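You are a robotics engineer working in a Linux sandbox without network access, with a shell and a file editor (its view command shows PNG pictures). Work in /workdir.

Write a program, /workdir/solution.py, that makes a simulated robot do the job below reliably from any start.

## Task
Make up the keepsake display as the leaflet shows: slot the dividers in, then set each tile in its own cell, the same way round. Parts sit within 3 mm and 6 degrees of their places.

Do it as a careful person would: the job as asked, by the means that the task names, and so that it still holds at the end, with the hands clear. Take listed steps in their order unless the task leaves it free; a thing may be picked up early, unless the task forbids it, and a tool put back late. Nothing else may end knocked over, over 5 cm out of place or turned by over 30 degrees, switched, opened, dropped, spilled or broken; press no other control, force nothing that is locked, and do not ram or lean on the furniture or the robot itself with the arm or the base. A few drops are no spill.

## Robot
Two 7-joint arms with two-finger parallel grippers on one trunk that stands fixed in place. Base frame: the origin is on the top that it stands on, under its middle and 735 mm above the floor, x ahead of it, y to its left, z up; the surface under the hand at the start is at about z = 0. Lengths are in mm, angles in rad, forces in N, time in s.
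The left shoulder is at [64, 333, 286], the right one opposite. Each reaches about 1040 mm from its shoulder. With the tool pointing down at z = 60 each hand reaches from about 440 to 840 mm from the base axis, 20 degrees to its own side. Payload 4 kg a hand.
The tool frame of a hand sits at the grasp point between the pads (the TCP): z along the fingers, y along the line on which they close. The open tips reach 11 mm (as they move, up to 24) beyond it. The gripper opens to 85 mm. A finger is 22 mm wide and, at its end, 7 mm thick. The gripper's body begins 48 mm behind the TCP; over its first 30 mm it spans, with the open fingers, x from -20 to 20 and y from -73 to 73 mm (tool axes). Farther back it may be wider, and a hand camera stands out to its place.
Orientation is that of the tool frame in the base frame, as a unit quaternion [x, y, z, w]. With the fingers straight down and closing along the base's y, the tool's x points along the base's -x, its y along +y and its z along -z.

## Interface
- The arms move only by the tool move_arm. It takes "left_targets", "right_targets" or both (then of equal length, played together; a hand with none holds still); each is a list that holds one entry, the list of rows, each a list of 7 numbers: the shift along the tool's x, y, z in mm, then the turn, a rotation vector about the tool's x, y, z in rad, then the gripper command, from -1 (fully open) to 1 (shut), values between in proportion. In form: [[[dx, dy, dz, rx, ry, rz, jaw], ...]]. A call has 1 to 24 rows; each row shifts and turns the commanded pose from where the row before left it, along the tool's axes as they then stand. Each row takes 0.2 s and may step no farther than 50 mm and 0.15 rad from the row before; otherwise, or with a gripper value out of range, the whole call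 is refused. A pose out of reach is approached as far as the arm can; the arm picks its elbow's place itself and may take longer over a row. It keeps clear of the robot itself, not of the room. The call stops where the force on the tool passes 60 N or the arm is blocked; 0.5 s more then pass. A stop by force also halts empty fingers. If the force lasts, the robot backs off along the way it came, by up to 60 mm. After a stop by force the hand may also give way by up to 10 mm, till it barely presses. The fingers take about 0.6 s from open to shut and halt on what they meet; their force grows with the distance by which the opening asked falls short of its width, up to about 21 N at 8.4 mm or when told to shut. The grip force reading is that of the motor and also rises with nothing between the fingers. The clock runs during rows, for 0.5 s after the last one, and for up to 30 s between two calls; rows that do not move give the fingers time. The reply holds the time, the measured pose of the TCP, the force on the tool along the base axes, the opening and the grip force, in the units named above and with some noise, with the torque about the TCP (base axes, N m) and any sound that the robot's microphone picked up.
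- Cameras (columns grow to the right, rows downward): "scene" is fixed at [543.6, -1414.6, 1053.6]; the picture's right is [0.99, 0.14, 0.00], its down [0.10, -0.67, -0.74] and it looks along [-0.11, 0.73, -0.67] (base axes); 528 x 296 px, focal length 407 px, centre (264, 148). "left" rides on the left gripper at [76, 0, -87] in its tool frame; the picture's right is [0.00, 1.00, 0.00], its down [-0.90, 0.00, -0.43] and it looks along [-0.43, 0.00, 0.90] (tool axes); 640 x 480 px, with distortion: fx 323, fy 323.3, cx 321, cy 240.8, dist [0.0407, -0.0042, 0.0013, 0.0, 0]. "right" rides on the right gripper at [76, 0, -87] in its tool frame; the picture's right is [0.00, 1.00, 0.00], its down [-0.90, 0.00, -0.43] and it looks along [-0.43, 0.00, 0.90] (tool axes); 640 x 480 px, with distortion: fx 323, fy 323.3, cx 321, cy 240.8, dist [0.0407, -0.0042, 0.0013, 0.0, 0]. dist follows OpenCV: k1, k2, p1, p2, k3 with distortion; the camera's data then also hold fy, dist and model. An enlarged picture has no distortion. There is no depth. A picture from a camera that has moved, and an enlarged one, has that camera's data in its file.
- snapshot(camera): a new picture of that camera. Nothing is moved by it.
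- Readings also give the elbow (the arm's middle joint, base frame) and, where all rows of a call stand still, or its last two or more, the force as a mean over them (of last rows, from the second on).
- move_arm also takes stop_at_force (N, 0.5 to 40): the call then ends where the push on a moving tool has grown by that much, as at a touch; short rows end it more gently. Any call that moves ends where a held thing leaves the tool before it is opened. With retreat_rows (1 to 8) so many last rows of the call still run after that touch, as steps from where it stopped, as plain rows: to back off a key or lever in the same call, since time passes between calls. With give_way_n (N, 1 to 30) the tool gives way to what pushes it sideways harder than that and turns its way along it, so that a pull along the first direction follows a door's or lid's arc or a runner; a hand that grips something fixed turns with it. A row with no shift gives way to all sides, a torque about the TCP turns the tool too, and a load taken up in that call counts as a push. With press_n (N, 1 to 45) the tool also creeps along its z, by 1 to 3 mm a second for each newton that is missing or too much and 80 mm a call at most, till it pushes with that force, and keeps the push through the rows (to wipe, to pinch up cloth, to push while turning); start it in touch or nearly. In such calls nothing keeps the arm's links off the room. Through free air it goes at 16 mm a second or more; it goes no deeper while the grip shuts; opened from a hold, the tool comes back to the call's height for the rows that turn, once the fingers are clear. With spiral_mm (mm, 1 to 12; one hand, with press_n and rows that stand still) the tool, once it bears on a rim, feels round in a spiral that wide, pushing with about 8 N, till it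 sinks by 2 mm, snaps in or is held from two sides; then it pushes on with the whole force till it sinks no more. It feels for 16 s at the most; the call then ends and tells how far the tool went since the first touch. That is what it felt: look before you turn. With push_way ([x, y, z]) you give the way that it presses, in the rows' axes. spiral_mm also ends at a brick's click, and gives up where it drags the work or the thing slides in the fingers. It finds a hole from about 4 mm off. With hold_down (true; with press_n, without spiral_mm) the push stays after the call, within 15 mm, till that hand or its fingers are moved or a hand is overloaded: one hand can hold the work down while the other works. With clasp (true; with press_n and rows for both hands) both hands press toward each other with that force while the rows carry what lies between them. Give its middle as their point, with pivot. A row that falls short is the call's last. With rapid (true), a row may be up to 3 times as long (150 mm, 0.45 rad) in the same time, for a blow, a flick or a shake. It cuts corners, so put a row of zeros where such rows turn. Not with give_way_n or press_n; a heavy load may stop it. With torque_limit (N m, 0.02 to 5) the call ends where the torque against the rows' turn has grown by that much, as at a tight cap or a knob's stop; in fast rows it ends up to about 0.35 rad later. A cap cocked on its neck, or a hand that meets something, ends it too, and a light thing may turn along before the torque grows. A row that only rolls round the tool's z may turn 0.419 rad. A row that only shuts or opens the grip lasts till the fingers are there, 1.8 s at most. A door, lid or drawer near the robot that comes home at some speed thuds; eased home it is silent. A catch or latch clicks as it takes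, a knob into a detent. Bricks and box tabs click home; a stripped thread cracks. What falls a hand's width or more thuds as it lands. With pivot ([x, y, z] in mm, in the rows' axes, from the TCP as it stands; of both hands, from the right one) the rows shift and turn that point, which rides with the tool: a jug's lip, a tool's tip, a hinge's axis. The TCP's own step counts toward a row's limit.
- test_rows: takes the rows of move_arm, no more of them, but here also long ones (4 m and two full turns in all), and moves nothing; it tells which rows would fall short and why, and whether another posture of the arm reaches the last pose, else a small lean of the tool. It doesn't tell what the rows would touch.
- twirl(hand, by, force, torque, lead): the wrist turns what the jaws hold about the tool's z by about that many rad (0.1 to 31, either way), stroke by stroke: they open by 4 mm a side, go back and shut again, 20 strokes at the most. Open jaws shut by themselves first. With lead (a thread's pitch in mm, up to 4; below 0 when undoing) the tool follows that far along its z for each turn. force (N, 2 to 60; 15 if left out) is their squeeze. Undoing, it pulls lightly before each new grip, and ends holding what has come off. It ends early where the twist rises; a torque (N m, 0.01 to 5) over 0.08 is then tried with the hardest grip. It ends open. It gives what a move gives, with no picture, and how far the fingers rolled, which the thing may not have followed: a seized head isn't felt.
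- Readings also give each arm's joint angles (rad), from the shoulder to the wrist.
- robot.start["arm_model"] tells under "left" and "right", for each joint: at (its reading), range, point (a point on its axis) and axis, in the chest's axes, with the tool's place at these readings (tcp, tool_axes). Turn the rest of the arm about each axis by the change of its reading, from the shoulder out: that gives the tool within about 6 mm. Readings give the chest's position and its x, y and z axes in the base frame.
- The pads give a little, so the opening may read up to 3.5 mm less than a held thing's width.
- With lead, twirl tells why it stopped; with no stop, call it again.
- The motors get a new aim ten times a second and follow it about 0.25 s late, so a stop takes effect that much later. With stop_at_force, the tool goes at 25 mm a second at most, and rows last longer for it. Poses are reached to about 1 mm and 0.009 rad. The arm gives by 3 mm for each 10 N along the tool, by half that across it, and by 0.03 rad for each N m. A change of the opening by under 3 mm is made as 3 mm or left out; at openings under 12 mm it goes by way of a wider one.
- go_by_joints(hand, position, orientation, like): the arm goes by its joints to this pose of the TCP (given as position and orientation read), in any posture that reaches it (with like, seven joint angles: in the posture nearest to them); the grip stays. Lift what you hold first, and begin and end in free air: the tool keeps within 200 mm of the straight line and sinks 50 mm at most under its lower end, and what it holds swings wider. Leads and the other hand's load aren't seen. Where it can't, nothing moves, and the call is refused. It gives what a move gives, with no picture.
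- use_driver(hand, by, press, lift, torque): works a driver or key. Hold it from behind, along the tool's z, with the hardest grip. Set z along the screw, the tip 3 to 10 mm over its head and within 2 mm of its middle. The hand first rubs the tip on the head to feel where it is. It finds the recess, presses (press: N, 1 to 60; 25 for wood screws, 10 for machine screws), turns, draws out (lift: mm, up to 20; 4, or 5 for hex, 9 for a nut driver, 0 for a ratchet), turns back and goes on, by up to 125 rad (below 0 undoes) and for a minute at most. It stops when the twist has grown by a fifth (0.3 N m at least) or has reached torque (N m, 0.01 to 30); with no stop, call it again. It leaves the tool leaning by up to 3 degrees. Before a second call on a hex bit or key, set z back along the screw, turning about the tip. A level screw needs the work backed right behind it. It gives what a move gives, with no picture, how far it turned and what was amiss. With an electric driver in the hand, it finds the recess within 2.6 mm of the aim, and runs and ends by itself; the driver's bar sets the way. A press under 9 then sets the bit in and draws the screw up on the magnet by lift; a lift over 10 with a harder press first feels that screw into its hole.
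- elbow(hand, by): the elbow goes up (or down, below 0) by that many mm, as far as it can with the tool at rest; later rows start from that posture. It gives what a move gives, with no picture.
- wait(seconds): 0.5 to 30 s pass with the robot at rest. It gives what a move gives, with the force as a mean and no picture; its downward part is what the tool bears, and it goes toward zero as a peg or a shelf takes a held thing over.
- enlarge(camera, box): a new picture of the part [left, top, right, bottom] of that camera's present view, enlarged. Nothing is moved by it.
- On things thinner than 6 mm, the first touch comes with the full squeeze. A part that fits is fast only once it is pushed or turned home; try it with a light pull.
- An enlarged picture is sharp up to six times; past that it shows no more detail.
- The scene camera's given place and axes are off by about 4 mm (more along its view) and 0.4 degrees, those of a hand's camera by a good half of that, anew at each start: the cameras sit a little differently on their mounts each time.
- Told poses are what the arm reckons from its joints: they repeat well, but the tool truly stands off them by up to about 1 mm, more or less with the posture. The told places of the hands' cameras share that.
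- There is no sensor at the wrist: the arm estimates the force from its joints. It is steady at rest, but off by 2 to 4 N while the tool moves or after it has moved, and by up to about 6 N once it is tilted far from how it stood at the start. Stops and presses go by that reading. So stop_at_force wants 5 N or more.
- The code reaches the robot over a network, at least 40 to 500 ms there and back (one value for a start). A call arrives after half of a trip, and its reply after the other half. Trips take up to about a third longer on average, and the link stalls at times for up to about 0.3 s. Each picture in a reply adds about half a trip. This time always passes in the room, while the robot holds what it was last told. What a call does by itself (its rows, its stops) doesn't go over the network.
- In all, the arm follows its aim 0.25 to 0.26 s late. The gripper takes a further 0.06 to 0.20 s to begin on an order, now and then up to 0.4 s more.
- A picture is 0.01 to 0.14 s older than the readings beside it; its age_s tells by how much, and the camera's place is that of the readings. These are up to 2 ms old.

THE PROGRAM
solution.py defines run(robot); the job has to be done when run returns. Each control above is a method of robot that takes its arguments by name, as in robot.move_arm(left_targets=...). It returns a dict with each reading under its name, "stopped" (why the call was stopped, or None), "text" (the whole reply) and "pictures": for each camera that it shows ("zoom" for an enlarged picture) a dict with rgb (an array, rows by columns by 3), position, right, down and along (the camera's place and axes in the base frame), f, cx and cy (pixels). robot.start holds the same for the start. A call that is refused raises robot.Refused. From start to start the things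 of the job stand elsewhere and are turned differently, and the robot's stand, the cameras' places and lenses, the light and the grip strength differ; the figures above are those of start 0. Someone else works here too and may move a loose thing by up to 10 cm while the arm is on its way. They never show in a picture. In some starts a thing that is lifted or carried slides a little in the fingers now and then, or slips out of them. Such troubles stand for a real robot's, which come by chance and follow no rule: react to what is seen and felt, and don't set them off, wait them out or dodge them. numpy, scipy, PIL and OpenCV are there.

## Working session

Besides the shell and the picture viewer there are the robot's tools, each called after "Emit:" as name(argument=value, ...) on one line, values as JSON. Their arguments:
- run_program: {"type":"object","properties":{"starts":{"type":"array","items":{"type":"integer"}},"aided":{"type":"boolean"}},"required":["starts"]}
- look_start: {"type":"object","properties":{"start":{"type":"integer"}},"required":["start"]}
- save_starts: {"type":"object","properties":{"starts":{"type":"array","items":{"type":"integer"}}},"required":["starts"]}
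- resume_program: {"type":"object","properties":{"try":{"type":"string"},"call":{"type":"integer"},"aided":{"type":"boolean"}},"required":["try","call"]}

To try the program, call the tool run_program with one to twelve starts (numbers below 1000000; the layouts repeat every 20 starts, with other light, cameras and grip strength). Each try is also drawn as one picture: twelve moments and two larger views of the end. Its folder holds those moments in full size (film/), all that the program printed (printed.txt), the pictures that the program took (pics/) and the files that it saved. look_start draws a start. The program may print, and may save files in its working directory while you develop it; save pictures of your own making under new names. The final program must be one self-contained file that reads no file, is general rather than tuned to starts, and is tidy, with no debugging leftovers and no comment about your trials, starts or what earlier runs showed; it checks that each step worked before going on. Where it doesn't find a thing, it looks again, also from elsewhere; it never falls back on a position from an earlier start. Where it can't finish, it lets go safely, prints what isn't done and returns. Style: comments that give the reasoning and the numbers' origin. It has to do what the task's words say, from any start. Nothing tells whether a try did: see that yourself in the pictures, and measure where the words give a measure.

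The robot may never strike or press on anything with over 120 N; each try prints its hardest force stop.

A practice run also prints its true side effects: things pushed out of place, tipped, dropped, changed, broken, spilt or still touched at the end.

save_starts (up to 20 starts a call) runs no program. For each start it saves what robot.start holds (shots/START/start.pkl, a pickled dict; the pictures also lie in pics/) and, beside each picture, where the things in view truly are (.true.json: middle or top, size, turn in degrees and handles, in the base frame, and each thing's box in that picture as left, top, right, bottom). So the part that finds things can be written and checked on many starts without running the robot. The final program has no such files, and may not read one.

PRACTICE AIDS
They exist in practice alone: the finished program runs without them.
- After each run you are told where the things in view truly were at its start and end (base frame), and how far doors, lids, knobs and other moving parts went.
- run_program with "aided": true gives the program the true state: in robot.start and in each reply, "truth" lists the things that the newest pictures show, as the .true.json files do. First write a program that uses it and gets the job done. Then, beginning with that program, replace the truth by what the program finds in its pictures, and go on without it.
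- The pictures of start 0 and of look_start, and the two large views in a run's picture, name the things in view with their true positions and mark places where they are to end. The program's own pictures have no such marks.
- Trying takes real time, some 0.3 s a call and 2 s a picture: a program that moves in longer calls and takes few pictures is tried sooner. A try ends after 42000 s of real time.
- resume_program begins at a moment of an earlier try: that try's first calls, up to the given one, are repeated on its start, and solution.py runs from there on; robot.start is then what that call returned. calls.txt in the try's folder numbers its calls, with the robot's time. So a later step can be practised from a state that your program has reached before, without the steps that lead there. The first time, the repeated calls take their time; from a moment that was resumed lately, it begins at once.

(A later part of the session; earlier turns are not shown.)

```bash
cd /workdir && cat src/d_vis.py src/e_kit.py
```

```text
# ---------------------------------------------------------------- pictures and shapes

GAMMA = 2.2


class View:
    """A picture and the pose of the camera that took it."""

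    def __init__(self, picture, mount=np.eye(4), balance=None):
        self.image = picture['rgb'].astype(np.float32)
        self.light = 255 * (self.image / 255) ** np.float32(GAMMA)
        self.balance = balance_of(self.light, balance)
        self.told = told_camera(picture)
        self.pose = self.told @ mount
        self.focal = np.array([picture['f'], picture.get('fy', picture['f'])])
        self.centre = np.array([picture['cx'], picture['cy']])
        self.lens = np.array(picture.get('dist', np.zeros(5)), float)
        self.blockers = []          # solids, in the base frame, that hide what lies behind them

    @property
    def eye(self):
        return self.pose[:3, 3]

    def project(self, points):
        local = (points - self.eye) @ self.pose[:3, :3]
        xy = np.clip(local[..., :2] / np.maximum(local[..., 2:], 1e-3), -2, 2)
        if self.lens.any():
            k1, k2, p1, p2, k3 = self.lens
            x, y = xy[..., 0], xy[..., 1]
            r2 = x * x + y * y
            grow = 1 + r2 * (k1 + r2 * (k2 + r2 * k3))
            xy = np.stack([x * grow + 2 * p1 * x * y + p2 * (r2 + 2 * x * x),
                           y * grow + 2 * p2 * x * y + p1 * (r2 + 2 * y * y)], -1)
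        return xy * self.focal + self.centre

    def shows(self, points, border=3):
        pixels = self.project(points)
        seen = ((pixels > border) & (pixels < np.array(self.image.shape[1::-1]) - 1 - border)).all(-1)
        for solid in self.blockers:
            seen &= ~solid.hides(points, self.eye)
        return seen

    def colours(self, points, linear=False):
        """The picture's colour at each point of a (rows, columns, 3) array of points."""
        pixels = self.project(points).astype(np.float32)
        return cv2.remap(self.light if linear else self.image, pixels, None, cv2.INTER_LINEAR, borderMode=cv2.BORDER_REPLICATE)

    def pixel_size(self, point):
        """Width in mm of a pixel at this point."""
        return abs((point - self.eye) @ self.pose[:3, 2]) / self.focal[0]


class Solid:
    """A convex body: the points x with normals @ x <= offsets."""

    def __init__(self, normals, offsets):
        self.normals, self.offsets = np.array(normals, float), np.array(offsets, float)

    @classmethod
    def prism(cls, outline, bottom, top):
        ways = np.arange(16) * np.pi / 8
        sides = np.c_[np.cos(ways), np.sin(ways), 0 * ways]
        return cls([*sides, UP, -UP], [*(np.asarray(outline) @ sides[:, :2].T).max(0), top, -bottom])

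    @classmethod
    def box(cls, low, high):
        return cls([*np.eye(3), *-np.eye(3)], [*high, *-np.array(low, float)])

    def placed(self, T, grow=0.0):
        normals = self.normals @ T[:3, :3].T
        return Solid(normals, self.offsets + normals @ T[:3, 3] + grow)

    def holds(self, points):
        return (points @ self.normals.T <= self.offsets).all(-1)

    def hides(self, points, eye):
        """Whether the line from each point to the eye passes through the body."""
        room = self.offsets - points @ self.normals.T
        rate = (eye - points) @ self.normals.T
        reached = room / np.where(np.abs(rate) < 1e-9, 1e-9, rate)
        enters = np.where(rate < 0, reached, 0).max(-1)
        leaves = np.where(rate >= 0, reached, 1).min(-1)
        return np.maximum(enters, 0) < np.minimum(leaves, 1)


class Shape:
    """What a camera can see of a thing: points along its edges and painted lines, and its bodies."""

    def __init__(self, spacing):
        self.spacing = spacing
        self.points, self.ways, self.faces = np.zeros((0, 3)), np.zeros((0, 3)), np.zeros((0, 2, 3))
        self.painted, self.tags = np.zeros(0, bool), np.zeros(0, int)
        self.bodies = []        # (solid, tags of the edges that it can hide)

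    def edge(self, a, b, face, other_face, tag, painted=False, count=None):
        a, b = np.array(a, float), np.array(b, float)
        count = count or max(1, round(np.linalg.norm(b - a) / self.spacing))
        part = (np.arange(count)[:, None] + 0.5) / count
        self.points = np.vstack([self.points, a + part * (b - a)])
        self.ways = np.vstack([self.ways, np.tile(unit(b - a), (count, 1))])
        self.faces = np.vstack([self.faces, np.tile([face, other_face], (count, 1, 1))])
        self.painted = np.r_[self.painted, [painted] * count]
        self.tags = np.r_[self.tags, [tag] * count]

    def loop(self, outline, z, tag, face=UP, painted=False):
        """The edges of a level outline that runs anticlockwise. With face None, they are a wall's foot."""
        corners = np.c_[outline, np.full(len(outline), z)]
        for a, b in zip(corners, np.roll(corners, -1, 0)):
            side = unit(np.cross(b - a, UP))
            self.edge(a, b, side if face is None else face, side if face is None else face, tag, painted)

    def facing(self, T, eye):
        """Which points the thing itself lets an eye see."""
        eye = apply(inv(T), eye)
        seen = (np.einsum('nkj,nj->nk', self.faces, unit(eye - self.points)).max(1) > 0.12)
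        for solid, tags in self.bodies:
            seen &= ~(np.isin(self.tags, tags) & solid.hides(self.points, eye))
        return seen

    def visible(self, T, view):
        return self.facing(T, view.eye) & view.shows(apply(T, self.points))


def rectangle(width, depth):
    return np.array([(-1, -1), (1, -1), (1, 1), (-1, 1)]) * (width / 2, depth / 2)


def circle(radius, corners=24):
    angles = np.arange(corners) * 2 * np.pi / corners
    return radius / np.cos(np.pi / corners) * np.c_[np.cos(angles), np.sin(angles)]


# ---------------------------------------------------------------- fitting a shape to pictures

class Marks:
    """For each visible point of a shape: how far across its edge the picture shows likely edges (mm)."""

    KEPT = 4

    def __init__(self, shape, T, view, reach):
        self.index = np.flatnonzero(shape.visible(T, view))
        points = apply(T, shape.points[self.index])
        ways = shape.ways[self.index] @ T[:3, :3].T
        self.across = unit(np.cross(ways, points - view.eye))
        self.by_thing = np.c_[self.across, np.cross(points - T[:3, 3], self.across)]
        self.by_camera = -np.c_[self.across, np.cross(points - view.eye, self.across)]
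        self.offsets = self.strengths = np.zeros((len(points), self.KEPT))
        if not len(points):
            return
        pixel = view.pixel_size(points.mean(0))
        pitch = max(0.7 * pixel, reach / 40)
        steps = pitch * np.arange(-int(reach / pitch) - 6, int(reach / pitch) + 7)
        lines = points[:, None] + steps[:, None] * self.across[:, None]
        along = np.linspace(-0.4, 0.4, 5) * shape.spacing
        profile = sum(view.colours(lines + s * ways[:, None], True) for s in along) / len(along)
        # Contrast is judged against the brightness nearby, so that dim pictures and shade count alike.
        level = np.sqrt(cv2.blur(profile.mean(2), (9, 1)) + 10)
        smooth = cv2.GaussianBlur(profile, (7, 1), 1.2)
        width = max(2, round(0.7 / pitch))
        plain = cv2.morphologyEx(smooth, cv2.MORPH_OPEN, np.ones((1, 2 * width + 1), np.uint8))   # less thin pale lines
        response = np.linalg.norm(np.roll(plain, -1, 1) - np.roll(plain, 1, 1), axis=2)
        painted = shape.painted[self.index]
        if painted.any():
            pale = smooth[painted].min(2)
            response[painted] = 1.5 * (pale - (np.roll(pale, width, 1) + np.roll(pale, -width, 1)) / 2)
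        response /= level
        before, after = np.roll(response, 1, 1), np.roll(response, -1, 1)
        peaks = np.where((response > before) & (response >= after) & (np.abs(steps) <= reach), response, 0)
        best = np.argsort(-peaks, 1)[:, :self.KEPT]
        take = lambda values: np.take_along_axis(values, best, 1)
        bend = np.minimum(take(before + after - 2 * response), -1e-6)
        self.offsets = steps[best] + pitch * np.clip(0.5 * take(before - after) / bend, -0.5, 0.5)
        height = np.maximum(take(peaks), 0)
        self.strengths = height ** 2 / (height ** 2 + np.maximum(0.5, 0.25 * height[:, :1]) ** 2)

    def match(self, moved, width):
        """For each point, shifted across by `moved`: the miss to its best mark and that mark's weight."""
        miss = self.offsets - moved[:, None]
        weight = self.strengths * np.exp(-0.5 * (miss / width) ** 2)
        best = weight.argmax(1)[:, None]
        return np.take_along_axis(miss, best, 1)[:, 0], np.take_along_axis(weight, best, 1)[:, 0]


def nudged(T, change):
    """T shifted by change[:3] and turned about its own origin by change[3:], both in the base's axes."""
    return pose(T[:3, 3] + change[:3], cv2.Rodrigues(np.asarray(change[3:], float))[0] @ T[:3, :3])


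def polish(shape, T, views, spread, widths=(0.8, 0.5, 0.3)):
    """Least-squares fit to the nearest edges. `spread` says how far each of the six freedoms may go.

    Returns the pose and the share of the visible edges that the pictures bear out.
    """
    total, support = np.zeros(6), 0.0
    for width in widths:
        marks = [Marks(shape, T, view, 3 * width + 0.5) for view in views]
        change = np.zeros(6)
        for _ in range(4):
            A = np.diag(1.0 / np.square(spread))
            b = -A @ (total + change)
            weights = []
            for m, view in zip(marks, views):
                own = max(width, 0.6 * view.pixel_size(T[:3, 3]))
                miss, weight = m.match(m.by_thing @ change, own)
                weights.append(weight)
                A += (m.by_thing.T * weight) @ m.by_thing / own ** 2
                b += (m.by_thing.T * weight) @ miss / own ** 2
            change += np.linalg.solve(A, b)
        T, total = nudged(T, change), total + change
        weights = np.concatenate(weights)
        support = weights.sum() / (len(weights) + 5)
    return T, support


DRAWS = np.random.default_rng(0).standard_normal((6, 300, 6))


def search(shape, T, views, spread, reach):
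    """The pose near T whose edges agree best with the pictures, by ever narrower random draws."""
    marks = [Marks(shape, T, view, reach) for view in views]
    lever = np.vstack([m.by_thing for m in marks]).astype(np.float32)
    if len(lever) < 8:
        return T, 0.0
    offsets = np.vstack([m.offsets for m in marks]).astype(np.float32)
    strengths = np.vstack([m.strengths for m in marks]).astype(np.float32)
    least = max(0.5, views[0].pixel_size(T[:3, 3]))
    mean, root = np.zeros(6), np.diag(spread)
    for draws, width in zip(DRAWS, np.geomspace(max(reach / 4, least), least, len(DRAWS))):
        changes = np.vstack([mean, mean + draws @ root.T])
        miss = (offsets - (changes.astype(np.float32) @ lever.T)[:, :, None]) / np.float32(width)
        score = (strengths / (1 + miss * miss)).max(2).mean(1) - 0.004 * ((changes / spread) ** 2).sum(1)
        best = changes[np.argsort(-score)[:25]]
        mean = best[:10].mean(0)
        root = np.linalg.cholesky(1.5 * np.cov(best.T) + np.diag(np.square(spread)) * 0.004)
    return nudged(T, mean), score.max()


def fit(shape, T, views, spread, reach):
    T, _ = search(shape, T, views, spread, reach)
    return polish(shape, T, views, spread)


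def freedom(shift, rise, tilt, turn):
    return np.array([shift, shift, rise, tilt, tilt, turn], float)


def fit_with_mount(shape, T, views, mount, spread):
    """Fit a thing at rest and the camera's true seat on the hand to views from several sides."""
    # The cameras sit off by some 2.5 mm and 0.25 degrees; the arm adds about 0.3 mm to each view.
    size = 12 + 3 * len(views)
    prior = np.r_[spread, [3] * 3, [0.005] * 3, [0.3] * (size - 12)] ** -2.0
    total = np.zeros(size)
    for width in (2.0, 1.2, 0.8, 0.5, 0.3):
        found = []
        for i, view in enumerate(views):
            view.pose = shifted(view.told @ mount, total[12 + 3 * i:15 + 3 * i])
            m = Marks(shape, T, view, 3 * width + 0.5)
            J = np.zeros((len(m.index), size))
            J[:, :6] = m.by_thing
            J[:, 6:12] = m.by_camera @ np.kron(np.eye(2), view.pose[:3, :3])
            J[:, 12 + 3 * i:15 + 3 * i] = m.by_camera[:, :3]
            found.append((m, J))
        change = np.zeros(size)
        for _ in range(5):
            A, b, shares = np.diag(prior), -prior * (total + change), []
            for m, J in found:
                miss, weight = m.match(J @ change, width)
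                A += (J.T * weight) @ J / width ** 2
                b += (J.T * weight) @ miss / width ** 2
                shares.append(weight.sum() / (len(weight) + 5))
            change += np.linalg.solve(A, b)
        T, mount, total = nudged(T, change[:6]), mount @ pose(change[6:9], change[9:12]), total + change
    return T, mount, min(shares)


# ---------------------------------------------------------------- the kit
# All sizes are those of the parts themselves, taken off close pictures of them (mm).

FRAME_HALF, INSIDE_HALF = np.array([102.0, 87.0]), np.array([93.0, 78.0])
FRAME_HEIGHT, FRAME_DEPTH = 29.0, 24.0
BOARD_HALF, MAT_HEIGHT = np.array([420.0, 160.0]), 9.0      # the green board, which holds the frame in its middle
SLOT_X, SLOT_Y = 39.0, 30.0     # the slots' distances from the middle; the dividers' notches match them
PLATE = 10.0                    # thickness of a tile's plate
X_AXIS, Y_AXIS = np.eye(3)[:2]
RIM_CORNERS = np.c_[rectangle(*2 * FRAME_HALF), np.zeros(4)]
RIM, FOOT, LINE, TOP, STEM = range(5)   # tags of edges


def spans(half, gaps, clear):
    """The stretches of -half..half that keep `clear` away from each of the gaps."""
    ends = [-half, *[g + s * clear for g in sorted(gaps) for s in (-1, 1)], half]
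    return list(zip(ends[::2], ends[1::2]))


class Cue:
    """A level patch of a thing (an outline, less a hole) that has one of these colours."""

    def __init__(self, colours, height, *rings):
        self.colours, self.height, self.patches = colours, height, [(1.0, rings)]

    def unlike(self, *rings, weight=1.0):
        """A patch beside it that hasn't. With a weight over 2, the edge of a large area of that colour scores nothing."""
        self.patches.append((-weight, rings))
        return self

    def mask(self, yaw, pitch):
        """Weights on a grid, centred on the thing, that measure how well the cue is met."""
        half = int(max(np.linalg.norm(rings[0], axis=1).max() for _, rings in self.patches) / pitch) + 1
        turn, total = flat(0, 0, 0, yaw)[:2, :2].T / pitch, 0
        for sign, rings in self.patches:
            mask = np.zeros((2 * half + 1, 2 * half + 1), np.float32)
            cv2.fillPoly(mask, [np.round((ring @ turn + half) * 16).astype(np.int32) for ring in rings], 1.0, shift=4)
            total += sign * mask / mask.sum()
        return total


def frame_shape(dividers=()):
    """Origin in the middle of the rim's top, x along the long side, the name plate towards -y."""
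    shape = Shape(4.0)
    for divider in dividers:
        for a, b in spans(divider.length / 2 - 6, (-divider.notch, divider.notch), 5):
            for y in (-divider.THICK / 2, divider.THICK / 2):
                shape.edge(*apply(divider.seat, [(a, y, 0), (b, y, 0)]), UP, UP, RIM)
    for side in (-1, 1):
        for out, along, slot, i in ((X_AXIS, Y_AXIS, SLOT_Y, 0), (Y_AXIS, X_AXIS, SLOT_X, 1)):
            stretches = spans(INSIDE_HALF[1 - i] - 2, (-slot, slot), 5)
            if i == 1 and side < 0:
                stretches = [stretches[0], stretches[2]]    # the name plate lies between these
            for a, b in stretches:
                # The pale rim looks 0.2 mm broader than it is beside the dark inner wall.
                for distance in (FRAME_HALF[i] - 0.1, INSIDE_HALF[i] - 0.2):
                    shape.edge(side * distance * out + a * along, side * distance * out + b * along, UP, UP, RIM)
    return shape


BOARD_CUES = [Cue('mat', 0, rectangle(*2 * BOARD_HALF))]
FRAME_CUES = [Cue('brown pine black', -12, rectangle(*2 * FRAME_HALF)),
              Cue('mat', -FRAME_HEIGHT, rectangle(*2 * FRAME_HALF + 70), rectangle(*2 * FRAME_HALF + 16)),
              Cue('yellow', 0, rectangle(30, 6) + (0, 4 - FRAME_HALF[1]))]      # the brass name plate

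# The leaflet leans back on its stand; its origin is the middle of its foot, y pointing behind it.
# It is known by the blank margin along its foot, the two corners there, and its paper higher up.
LEAFLET_HALF, LEAFLET_HEIGHT, LEAFLET_LEAN, LEAFLET_DEPTH = 210.0, 265.0, 0.53, 185.0
LEAFLET_CUES = [Cue('white grey', 0, rectangle(2 * LEAFLET_HALF, 14) + (0, 9))
                .unlike(rectangle(2 * LEAFLET_HALF, 14) + (0, -9)),
                *[Cue('white grey', 8, rectangle(30, 12) + (side * (LEAFLET_HALF - 15), 12))
                  .unlike(rectangle(30, 12) + (side * (LEAFLET_HALF + 22), 12)) for side in (-1, 1)],
                Cue('white grey', 120, rectangle(2 * LEAFLET_HALF, 20) + (0, 120 * LEAFLET_LEAN))]


def leaflet_solids():
    """The leaflet with some room round it, and all that lies behind its stand, which backs on a wall."""
    face = unit((0, -1, LEAFLET_LEAN))
    return [Solid([face, X_AXIS, -X_AXIS, UP], [3, LEAFLET_HALF + 20, LEAFLET_HALF + 20, LEAFLET_HEIGHT + 3]),
            Solid([-Y_AXIS], [-LEAFLET_DEPTH])]


def frame_walls():
    return [Solid.box((*low, -FRAME_HEIGHT), (*high, 0)).placed(flat(0, 0, 0, yaw)) for yaw in (0, np.pi)
            for low, high in (((INSIDE_HALF[0], -FRAME_HALF[1]), FRAME_HALF),
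                              ((-FRAME_HALF[0], INSIDE_HALF[1]), FRAME_HALF))]


class Part:
    """What is known of a loose part's state."""

    turns, head = (0.0, np.pi), None    # unless it has a head, it may go in either way round

    def __init__(self, name):
        self.name, self.pose, self.seated = name, None, False
        self.missed = []                # places where a close look didn't show it
        self.looked_from = []           # the headings of those looks, so that the next comes from elsewhere


class Divider(Part):
    """Origin in the middle of the top edge, x along it. It is the same from either end."""

    THICK, HEIGHT = 4.0, 24.0

    def __init__(self, name, length, notch, notched_on_top, seat):
        super().__init__(name)
        self.seat, self.length, self.notch = seat, length, notch
        self.depth = self.HEIGHT                                    # from the origin down to the underside
        self.grips = [(np.pi / 2, self.THICK, 0.0)]
        self.tip_height = -14.0                                     # the pads cover 14 of the 24 mm
        half, t, h = length / 2, self.THICK / 2, self.HEIGHT
        self.solids = [Solid.box((-half, -t, -h), (half, t, 0))]
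        self.corners = np.array([(x, y, z) for x in (-half, half) for y in (-t, t) for z in (-h, 0)])
        self.cues = [Cue('thin pine white', 0, rectangle(length, 4)).unlike(rectangle(length, 50), rectangle(length, 30)),
                     *[Cue('thin pine white', 0, rectangle(16, 4) + (side * (half - 8), 0))
                       .unlike(rectangle(12, 4) + (side * (half + 8), 0)) for side in (-1, 1)]]
        shape = self.shape = Shape(3.0)
        notches = (-notch, notch)
        mouth, floor = (0, -12.2) if notched_on_top else (-h, -11.8)
        for side in (-1, 1):
            y, face = side * t, side * Y_AXIS
            for a, b in spans(half - 1, notches if notched_on_top else (), 4.5):
                shape.edge((a, y, 0), (b, y, 0), UP, face, RIM)
            for a, b in spans(half - 1, () if notched_on_top else notches, 4.5):
                shape.edge((a, y, -h), (b, y, -h), -UP, face, FOOT)
            for end in (-1, 1):
                shape.edge((end * half, y, -1), (end * half, y, 1 - h), face, end * X_AXIS, STEM, count=10)
            for x in notches:
                for wall in (-2.25, 2.25):
                    shape.edge((x + wall, y, mouth + np.sign(floor - mouth) * 4), (x + wall, y, floor),
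                               face, face, STEM, count=3)
        for end in (-1, 1):
            # The ends are short, yet they alone fix the divider's place along itself: so, several points.
            shape.edge((end * half, -0.6, 0), (end * half, 0.6, 0), UP, end * X_AXIS, TOP, count=5)
            for x in notches if notched_on_top else ():
                shape.edge((x + end * 3.7, -0.6, 0), (x + end * 3.7, 0.6, 0), UP, UP, TOP, count=2)


class Tile(Part):
    """Origin in the middle of the plate's top, y towards the head of its keepsake."""

    depth = PLATE

    def __init__(self, name, size, outline, height, grips):
        super().__init__(name)
        self.size, self.outline, self.height = np.array(size, float), np.array(outline, float), height
        self.grips = grips      # heading of the jaws' line, the keepsake's width along it, and its middle
        self.tip_height = height - 16.0
        plate = rectangle(*size)
        self.solids = [Solid.box((*plate[0], -PLATE), (*plate[2], 0)), Solid.prism(outline, 0, height)]
        self.corners = np.vstack([np.c_[plate, [z] * 4] for z in (-PLATE, 0)]
                                 + [np.c_[outline, [height] * len(outline)]])
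        self.shape = Shape(2.5)
        self.shape.loop(plate, 0, RIM)
        self.shape.loop(plate, -PLATE, FOOT, face=None)
        self.shape.bodies.append((self.solids[1].placed(np.eye(4), 0.7), [RIM, FOOT, LINE]))

    def coloured(self, plate, top):
        self.cues = [Cue(plate, 0, rectangle(*self.size), self.outline), Cue(top, self.height, 0.85 * self.outline)]
        # A pale plate doesn't stand out from the table; then the keepsake has to.
        if 'pine' in plate:
            self.cues[1].unlike(2.1 * self.outline, 1.45 * self.outline, weight=4)
        else:
            self.cues[0].unlike(rectangle(*self.size + 24), rectangle(*self.size + 6))
        return self

    def lined(self):
        """It has a white line painted round its plate."""
        self.shape.loop(rectangle(*self.size * 0.9 + (-0.2, 0.15)), 0, LINE, painted=True)
        return self

    def topped(self, *outlines):
        """These edges show on top of its keepsake."""
        for outline in outlines:
            self.shape.loop(np.array(outline, float), self.height, TOP)
        return self

    def headed(self, colour, spots, height=None):
        """It has a right way round: these spots have this colour, and those opposite them haven't."""
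        self.head, self.turns = (colour, np.c_[spots, [height or self.height] * len(spots)]), (0.0,)
        return self


def all_round(width):
    return [(heading, width, 0.0) for heading in np.arange(8) * np.pi / 8]


def rays(angles, lengths):
    return np.c_[np.cos(angles), np.sin(angles)] * np.reshape(lengths, (-1, 1))


def make_kit():
    """The dividers and tiles in the leaflet's order, each with its seat in the frame's axes."""
    dividers = [Divider('long divider', 192, SLOT_X, True, flat(0, y, 0, 0)) for y in (SLOT_Y, -SLOT_Y)]
    dividers += [Divider('short divider', 162, SLOT_Y, False, flat(x, 0, 0, np.pi / 2)) for x in (-SLOT_X, SLOT_X)]

    points = np.pi / 2 + np.arange(10) * np.pi / 5
    star = rays(points, [15.0, 8.4] * 5)
    house = [(-11, -14), (11, -14), (11, 3), (0, 15), (-11, 3)]
    lobe = [(11.5, -1.3), (13.3, 1.7), (13.7, 4.3), (13.2, 7), (11.5, 9.6), (9, 11.2), (6.2, 11.6), (3.5, 11)]
    heart = [(0, -13), *lobe, (0, 8.5), *[(-x, y) for x, y in lobe[::-1]]]
    petals = rays(np.add.outer(np.arange(7) * 2 * np.pi / 7, (0.74, 0.84, 0.94)).ravel(), 12.8)
    across, along = 0.0, np.pi / 2
    # The rows of the leaflet's plan "from above", from the back of the frame to its name plate.
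    rows = [
        [Tile('cotton reel', (50, 44), circle(12), 28, all_round(24))
         .coloured('yellow', 'pine').lined().topped(circle(12)),
         Tile('house', (72, 44), house, 24, [(across, 22, 0), (along, 29, 0.5)])
         .coloured('green', 'white pine red').lined().topped(house).headed('red', [(0, -8), (0, -10), (0, -12)]),
         Tile('thimble', (50, 44), circle(9.5), 26, all_round(19))
         .coloured('purple', 'grey white black').lined()],
        # A star is held by one point against the two opposite ones, a heart by its point against its lobes.
        [Tile('star', (50, 54), star, 24, [(a, 27.1, 1.4) for a in points[::2]])
         .coloured('blue sky', 'yellow').lined().topped(star).headed('yellow', 0.75 * star[::2]),
         Tile('photo', (72, 54), rectangle(46, 34), 24, [(along, 34, 0), (across, 46, 0)])
         .coloured('white pine', 'sky blue').topped(rectangle(42, 30), rectangle(45.5, 33.6))
         .headed('sky', [(x, y) for x in range(-18, 19, 6) for y in (11, 13)]),
         Tile('heart', (50, 54), heart, 24, [(along, 24.6, -0.7), (across, 27.4, 0)])
         .coloured('white', 'red').topped(heart).headed('red', [(-9.5, 7), (-7, 9), (7, 9), (9.5, 7)])],
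        [Tile('rose', (50, 44), circle(14), 23, all_round(24))
         .coloured('pink', 'grey white').lined().headed('grey', petals, 19),
         Tile('toy block', (72, 44), rectangle(24, 24), 24, [(across, 24, 0), (along, 24, 0)])
         .coloured('red', 'pine white blue sky').lined().topped(rectangle(18, 18), circle(4.8, 12)),
         Tile('cork', (50, 44), circle(12), 29, all_round(24))
         .coloured('teal', 'brown pine').lined()]]
    # Each cell is 2 mm larger than its tile, and the dividers between them are 4 mm thick.
    for row, y in zip(rows, (55, 0, -55)):
        for tile, x in zip(row, (-67, 0, 67)):
            tile.seat = flat(x, y, PLATE - FRAME_DEPTH, 0)
    return dividers, [tile for row in rows for tile in row]


def tip_reach(opening):
    """How far the finger tips stand beyond the TCP. They swing on links of 57 mm: 11 mm open, 24 mm shut."""
    return 23.6 - 57.0 + np.sqrt(57.0 ** 2 - (opening / 2 - 6.5) ** 2)


def finger_solids(opening):
    """Pads, the links behind them and the knuckles, in the tool's frame."""
    inner, tip = opening / 2, tip_reach(opening)
    one = [Solid.box((-11, inner, tip - 38), (11, inner + 7.5, tip)),
           Solid.box((-8, inner + 4, tip - 50), (8, inner + 15, tip - 16)),
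           Solid.box((-14, inner + 1, tip - 80), (14, inner + 24, tip - 36)),
           Solid.box((-20, min(inner, 20), -90), (20, 78, tip - 52))]
    return [s.placed(flat(0, 0, 0, yaw)) for s in one for yaw in (0, np.pi)] + [Solid.box((-38, -45, -300), (22, 45, -46))]


CAMERA_BODY = Solid.box((20, -45, -200), (115, 45, -72))
```

```bash
cd /workdir && cat src/f_find.py src/g_plan.py
```

```text
# ---------------------------------------------------------------- finding things by their colours

# Colours in linear light, a white plate being 1, and how much glare each surface throws (measured in pictures).
PALETTE = {'mat': (0.082, 0.205, 0.143, 0.01), 'pine': (0.80, 0.63, 0.39, 0.04), 'brown': (0.32, 0.18, 0.09, 0.03),
           'white': (0.95, 0.95, 0.92, 0.1), 'grey': (0.28, 0.27, 0.25, 0.05), 'black': (0.04, 0.04, 0.04, 0.02),
           'yellow': (0.86, 0.67, 0.08, 0.2), 'green': (0.11, 0.31, 0.08, 0.1), 'blue': (0.07, 0.18, 0.42, 0.12),
           'purple': (0.21, 0.11, 0.38, 0.12), 'pink': (0.68, 0.22, 0.31, 0.1), 'red': (0.55, 0.07, 0.07, 0.08),
           'teal': (0.08, 0.37, 0.33, 0.12), 'sky': (0.35, 0.62, 0.95, 0.2)}
BINS = 32


def colour_bin(light):
    """Where colours fall in a table that is even to the eye and reaches to twice a white plate's brightness."""
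    steps = (BINS * np.clip(light / 2, 0, 0.999) ** (1 / GAMMA)).astype(int)
    return steps @ (BINS * BINS, BINS, 1)


def colour_table():
    """For each bin, the chance of each colour of the palette: counted from draws of shade, glare and cast."""
    random, count, counts = np.random.default_rng(0), 40000, []
    for name, (*colour, glare) in PALETTE.items():
        shade = random.lognormal(-0.05, 0.32, (count, 1))
        shine = glare * random.exponential(1, (count, 1)) ** 2 / 2
        hits = np.bincount(colour_bin((shade * colour + shine) * random.lognormal(0, 0.06, (count, 3))), None, BINS ** 3)
        common = 4 if name in ('mat', 'pine') else 1
        counts.append(common / count * gaussian_filter(hits.reshape(BINS, BINS, BINS).astype(float), 0.6).ravel())
    return dict(zip(PALETTE, (counts / (np.sum(counts, 0) + 5e-5)).astype(np.float32)))


CHANCES = colour_table()


def balance_of(light, otherwise=None):
    """The gains that undo a picture's exposure and cast, judged by the green mat if enough of that is in it."""
    pixels = light[::2, ::2].reshape(-1, 3)
    red, green, blue = pixels.T
    mat = pixels[(green > 1.5 * red) & (green > 1.1 * blue) & (green < 2.3 * blue) & (green > 4)]
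    if len(mat) > len(pixels) * (0.005 if otherwise is None else 0.1):
        return PALETTE['mat'][:3] / np.median(mat, 0)
    return np.full(3, 0.5 / np.median(green)) if otherwise is None else otherwise


class Chart:
    """What several pictures show of an area, laid out as seen from straight above."""

    def __init__(self, views, middle, half, pitch):
        self.views, self.middle, self.pitch, self.layers = views, middle, pitch, {}
        x, y = np.meshgrid(*[np.arange(-extent, extent, pitch) for extent in half])
        self.places = apply(middle, np.dstack([x, y, 0 * x]))[..., :2]

    def layer(self, colours, z):
        """The chance that each place, at this height, has one of the colours."""
        z = round(z / 4) * 4
        if z not in self.layers:
            points = np.dstack([self.places, np.full(self.places.shape[:2], z)])
            # Steep views count most: in them, things hide less of each other and heights matter less.
            self.layers[z] = [(colour_bin(view.colours(points, True) * view.balance),
                               view.shows(points) * unit(view.eye - points)[..., 2] ** 4) for view in self.views]
        table = sum(CHANCES[colour] for colour in colours.split() if colour != 'thin')
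        seen = sum(weight for _, weight in self.layers[z]) + 0.01
        chance = (sum(table[bins] * weight for bins, weight in self.layers[z]) / seen).astype(np.float32)
        if 'thin' in colours:       # only streaks narrower than 20 mm count, and they are broadened a little
            streaks = cv2.morphologyEx(chance, cv2.MORPH_TOPHAT, np.ones((round(20 / self.pitch),) * 2))
            chance = cv2.dilate(streaks, np.ones((3, 3)))
        return chance

    def find(self, cues, z, yaws, apart=35.0, count=3):
        """The likeliest level poses, at height z, of a thing that meets all these cues: a list of (score, pose)."""
        layers = [self.layer(cue.colours, z + cue.height) for cue in cues]
        scores = [np.prod([np.maximum(cv2.filter2D(layer, -1, cue.mask(yaw, self.pitch)), 0)
                           for cue, layer in zip(cues, layers)], 0) for yaw in yaws]
        best, which, found = np.max(scores, 0) ** (1 / len(cues)), np.argmax(scores, 0), []
        for _ in range(count):
            at = np.unravel_index(best.argmax(), best.shape)
            found.append((float(best[at]), flat(*self.places[at], z, yaw_of(self.middle) + yaws[which[at]])))
            best[np.linalg.norm(self.places - self.places[at], axis=2) < apart] = -1
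        return found


def turns(step, span=180):
    """Yaws in steps of so many degrees."""
    return np.radians(np.arange(0, span, step))


HALF_TURN = flat(0, 0, 0, np.pi)


def way_round(head, T, views):
    """Above 0 if a thing's head is where pose T has it, below 0 if it is opposite."""
    colour, spots = head
    hue = lambda light: unit(np.maximum(light, 1e-3) ** (1 / GAMMA))
    here, opposite, votes = apply(T, spots), apply(T @ HALF_TURN, spots), [np.zeros(1)]
    for view in views:
        seen = hue(view.colours(np.stack([here, opposite]), True) * view.balance)
        miss = np.linalg.norm(seen - hue(np.array(PALETTE[colour][:3])), axis=2)
        votes.append((miss[1] - miss[0])[view.shows(here) & view.shows(opposite)])
    return np.concatenate(votes).mean()


def measure_tile(tile, view):
    """A tile's pose in one close view, from a rough place. Returns it with the share of edges borne out.

    It may lie on the table or the mat, or lean on the mat's edge or on anything that it has fallen on,
    and its plate is nearly square: so the fit starts from many poses that all look alike from the camera.
    """
    z = tile.pose[2, 3]
    _, rough = Chart([view], at_height(tile.pose, 0), (60, 60), 1.5).find(tile.cues, z, turns(5))[0]
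    spread, best = freedom(2.5, 3, 0.08, 0.07), (0.0, tile.pose)
    for guess in (rough, tile.pose):
        for tilt, heights in ((0.0, (10, 19, 26, 48)), (0.22, (15, 26)), (0.45, (20, 34))):
            seeds = [pose(view.eye + (guess[:3, 3] - view.eye) * (view.eye[2] - height) / (view.eye[2] - z),
                          tilt * np.array([np.cos(axis), np.sin(axis), 0])) @ flat(0, 0, 0, yaw_of(guess) + quarter)
                     for height in heights for axis in np.arange(8 if tilt else 1) * np.pi / 4
                     for quarter in (0, np.pi / 2)]
            found = sorted((search(tile.shape, seed, [view], spread, 7) for seed in seeds), key=lambda f: -f[1])
            for T, _ in found[:2]:
                for turn in (np.eye(4), HALF_TURN) if tile.head else (np.eye(4),):
                    fitted, support = fit(tile.shape, T @ turn, [view], spread / 2, 4)
                    best = max(best, (support, fitted), key=lambda f: f[0])
            if best[0] > 0.7:
                return best[::-1]
    return best[::-1]


# ---------------------------------------------------------------- choosing poses

def hand_balls(opening):
    """Balls (centre, radius) that stand for the hand, in the tool's frame."""
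    inner, tip = opening / 2, tip_reach(opening)
    finger = [(x, inner + 4, tip - z, 4) for x in (-7, 0, 7) for z in (4, 12)]
    finger += [(0, inner + 8, tip - 24, 8), (0, inner + 12, tip - 48, 15), (0, 48, -62, 24)]
    balls = [(x, side * y, z, r) for x, y, z, r in finger for side in (-1, 1)]
    balls += [(0, 0, -90, 45), (84, 0, -102, 34), (45, 0, -125, 30), (0, 0, -170, 48), (45, 0, -190, 42),
              (0, 0, -250, 52), (0, 0, -315, 60)]
    return np.array(balls, float)


def room_to(balls, solids):
    return min(((balls[:, :3] @ s.normals.T - s.offsets).max(1) - balls[:, 3]).min() for s in solids)


def clearance(T, opening, solids):
    """The least room between the hand at T and these solids."""
    balls = hand_balls(opening)
    return room_to(np.c_[apply(T, balls[:, :3]), balls[:, 3]], solids)


def room_between(balls, others):
    return (np.linalg.norm(balls[:, None, :3] - others[:, :3], axis=2) - balls[:, 3:] - others[:, 3]).min()


def crowding(room, wanted):
    """A cost for having less room than wanted; inf for a touch."""
    return np.inf if room < 0.5 else 2.0 * max(0.0, 1 - room / wanted) ** 2


class Grip:
    """A way to take a part: the tool's pose in the part's frame, and what it takes to get there."""

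    PAD_MIDDLE = 8.0        # the pads' patch of touch lies about this far behind the tips

    def __init__(self, part, heading, width, middle, flip, lean, roll):
        self.width = width
        self.opening = min(width + 16 + 30 * abs(roll), 85.0)
        x, y = middle * np.cos(heading), middle * np.sin(heading)
        touch = downward(x, y, part.tip_height + self.PAD_MIDDLE, heading - np.pi / 2 + flip, lean)
        back = pose((0, 0, self.PAD_MIDDLE - tip_reach(width)))
        self.tool = touch @ back
        # A tile that is taken askew about the tool's x is set straight by the closing pads.
        self.askew = touch @ pose(turn=(roll, 0, 0)) @ back


def grips_of(part):
    """All grips on a part with what speaks against each, the plainest first."""
    is_tile = isinstance(part, Tile)
    leans = np.radians([0, -5, 5, -10, 10, -15, 15] + [-20, 20, -26, 26] * is_tile)
    rolls = np.radians([0, -8, 8, -16, 16] if is_tile else [0])
    options = []
    for rank, (heading, width, middle) in enumerate(part.grips):
        # Jaws square to the plate leave the fingers most room in the cell; of two grips, the first is the surer.
        odd = 0.15 * abs(np.sin(2 * heading)) + 0.2 * rank * (len(part.grips) == 2)
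        options += [(odd + (lean / 0.35) ** 2 + abs(roll) / 0.2, heading, width, middle, flip, lean, roll)
                    for flip in (0, np.pi) for lean in leans for roll in rolls]
    for cost, *how in sorted(options):
        yield cost, Grip(part, *how)


def best_grip(hand, part, targets, solids, limit=8.0):
    """The cheapest grip with which this hand takes the part and brings it to one of the targets: (cost, grip)."""
    best = (limit, None)
    for cost, grip in grips_of(part):
        if cost >= best[0]:
            break
        pick = part.pose @ grip.askew
        cost += hand.chain.strain(pick)
        if cost >= best[0]:
            continue
        cost += crowding(clearance(pick, grip.opening, solids), 6.0) + hand.chain.strain(shifted(pick, (0, 0, 60))) / 2
        for target in targets:
            if cost >= best[0]:
                break
            total = cost + hand.chain.strain(target @ grip.tool)
            if total < best[0]:
                best = (total, grip)
    return best
```

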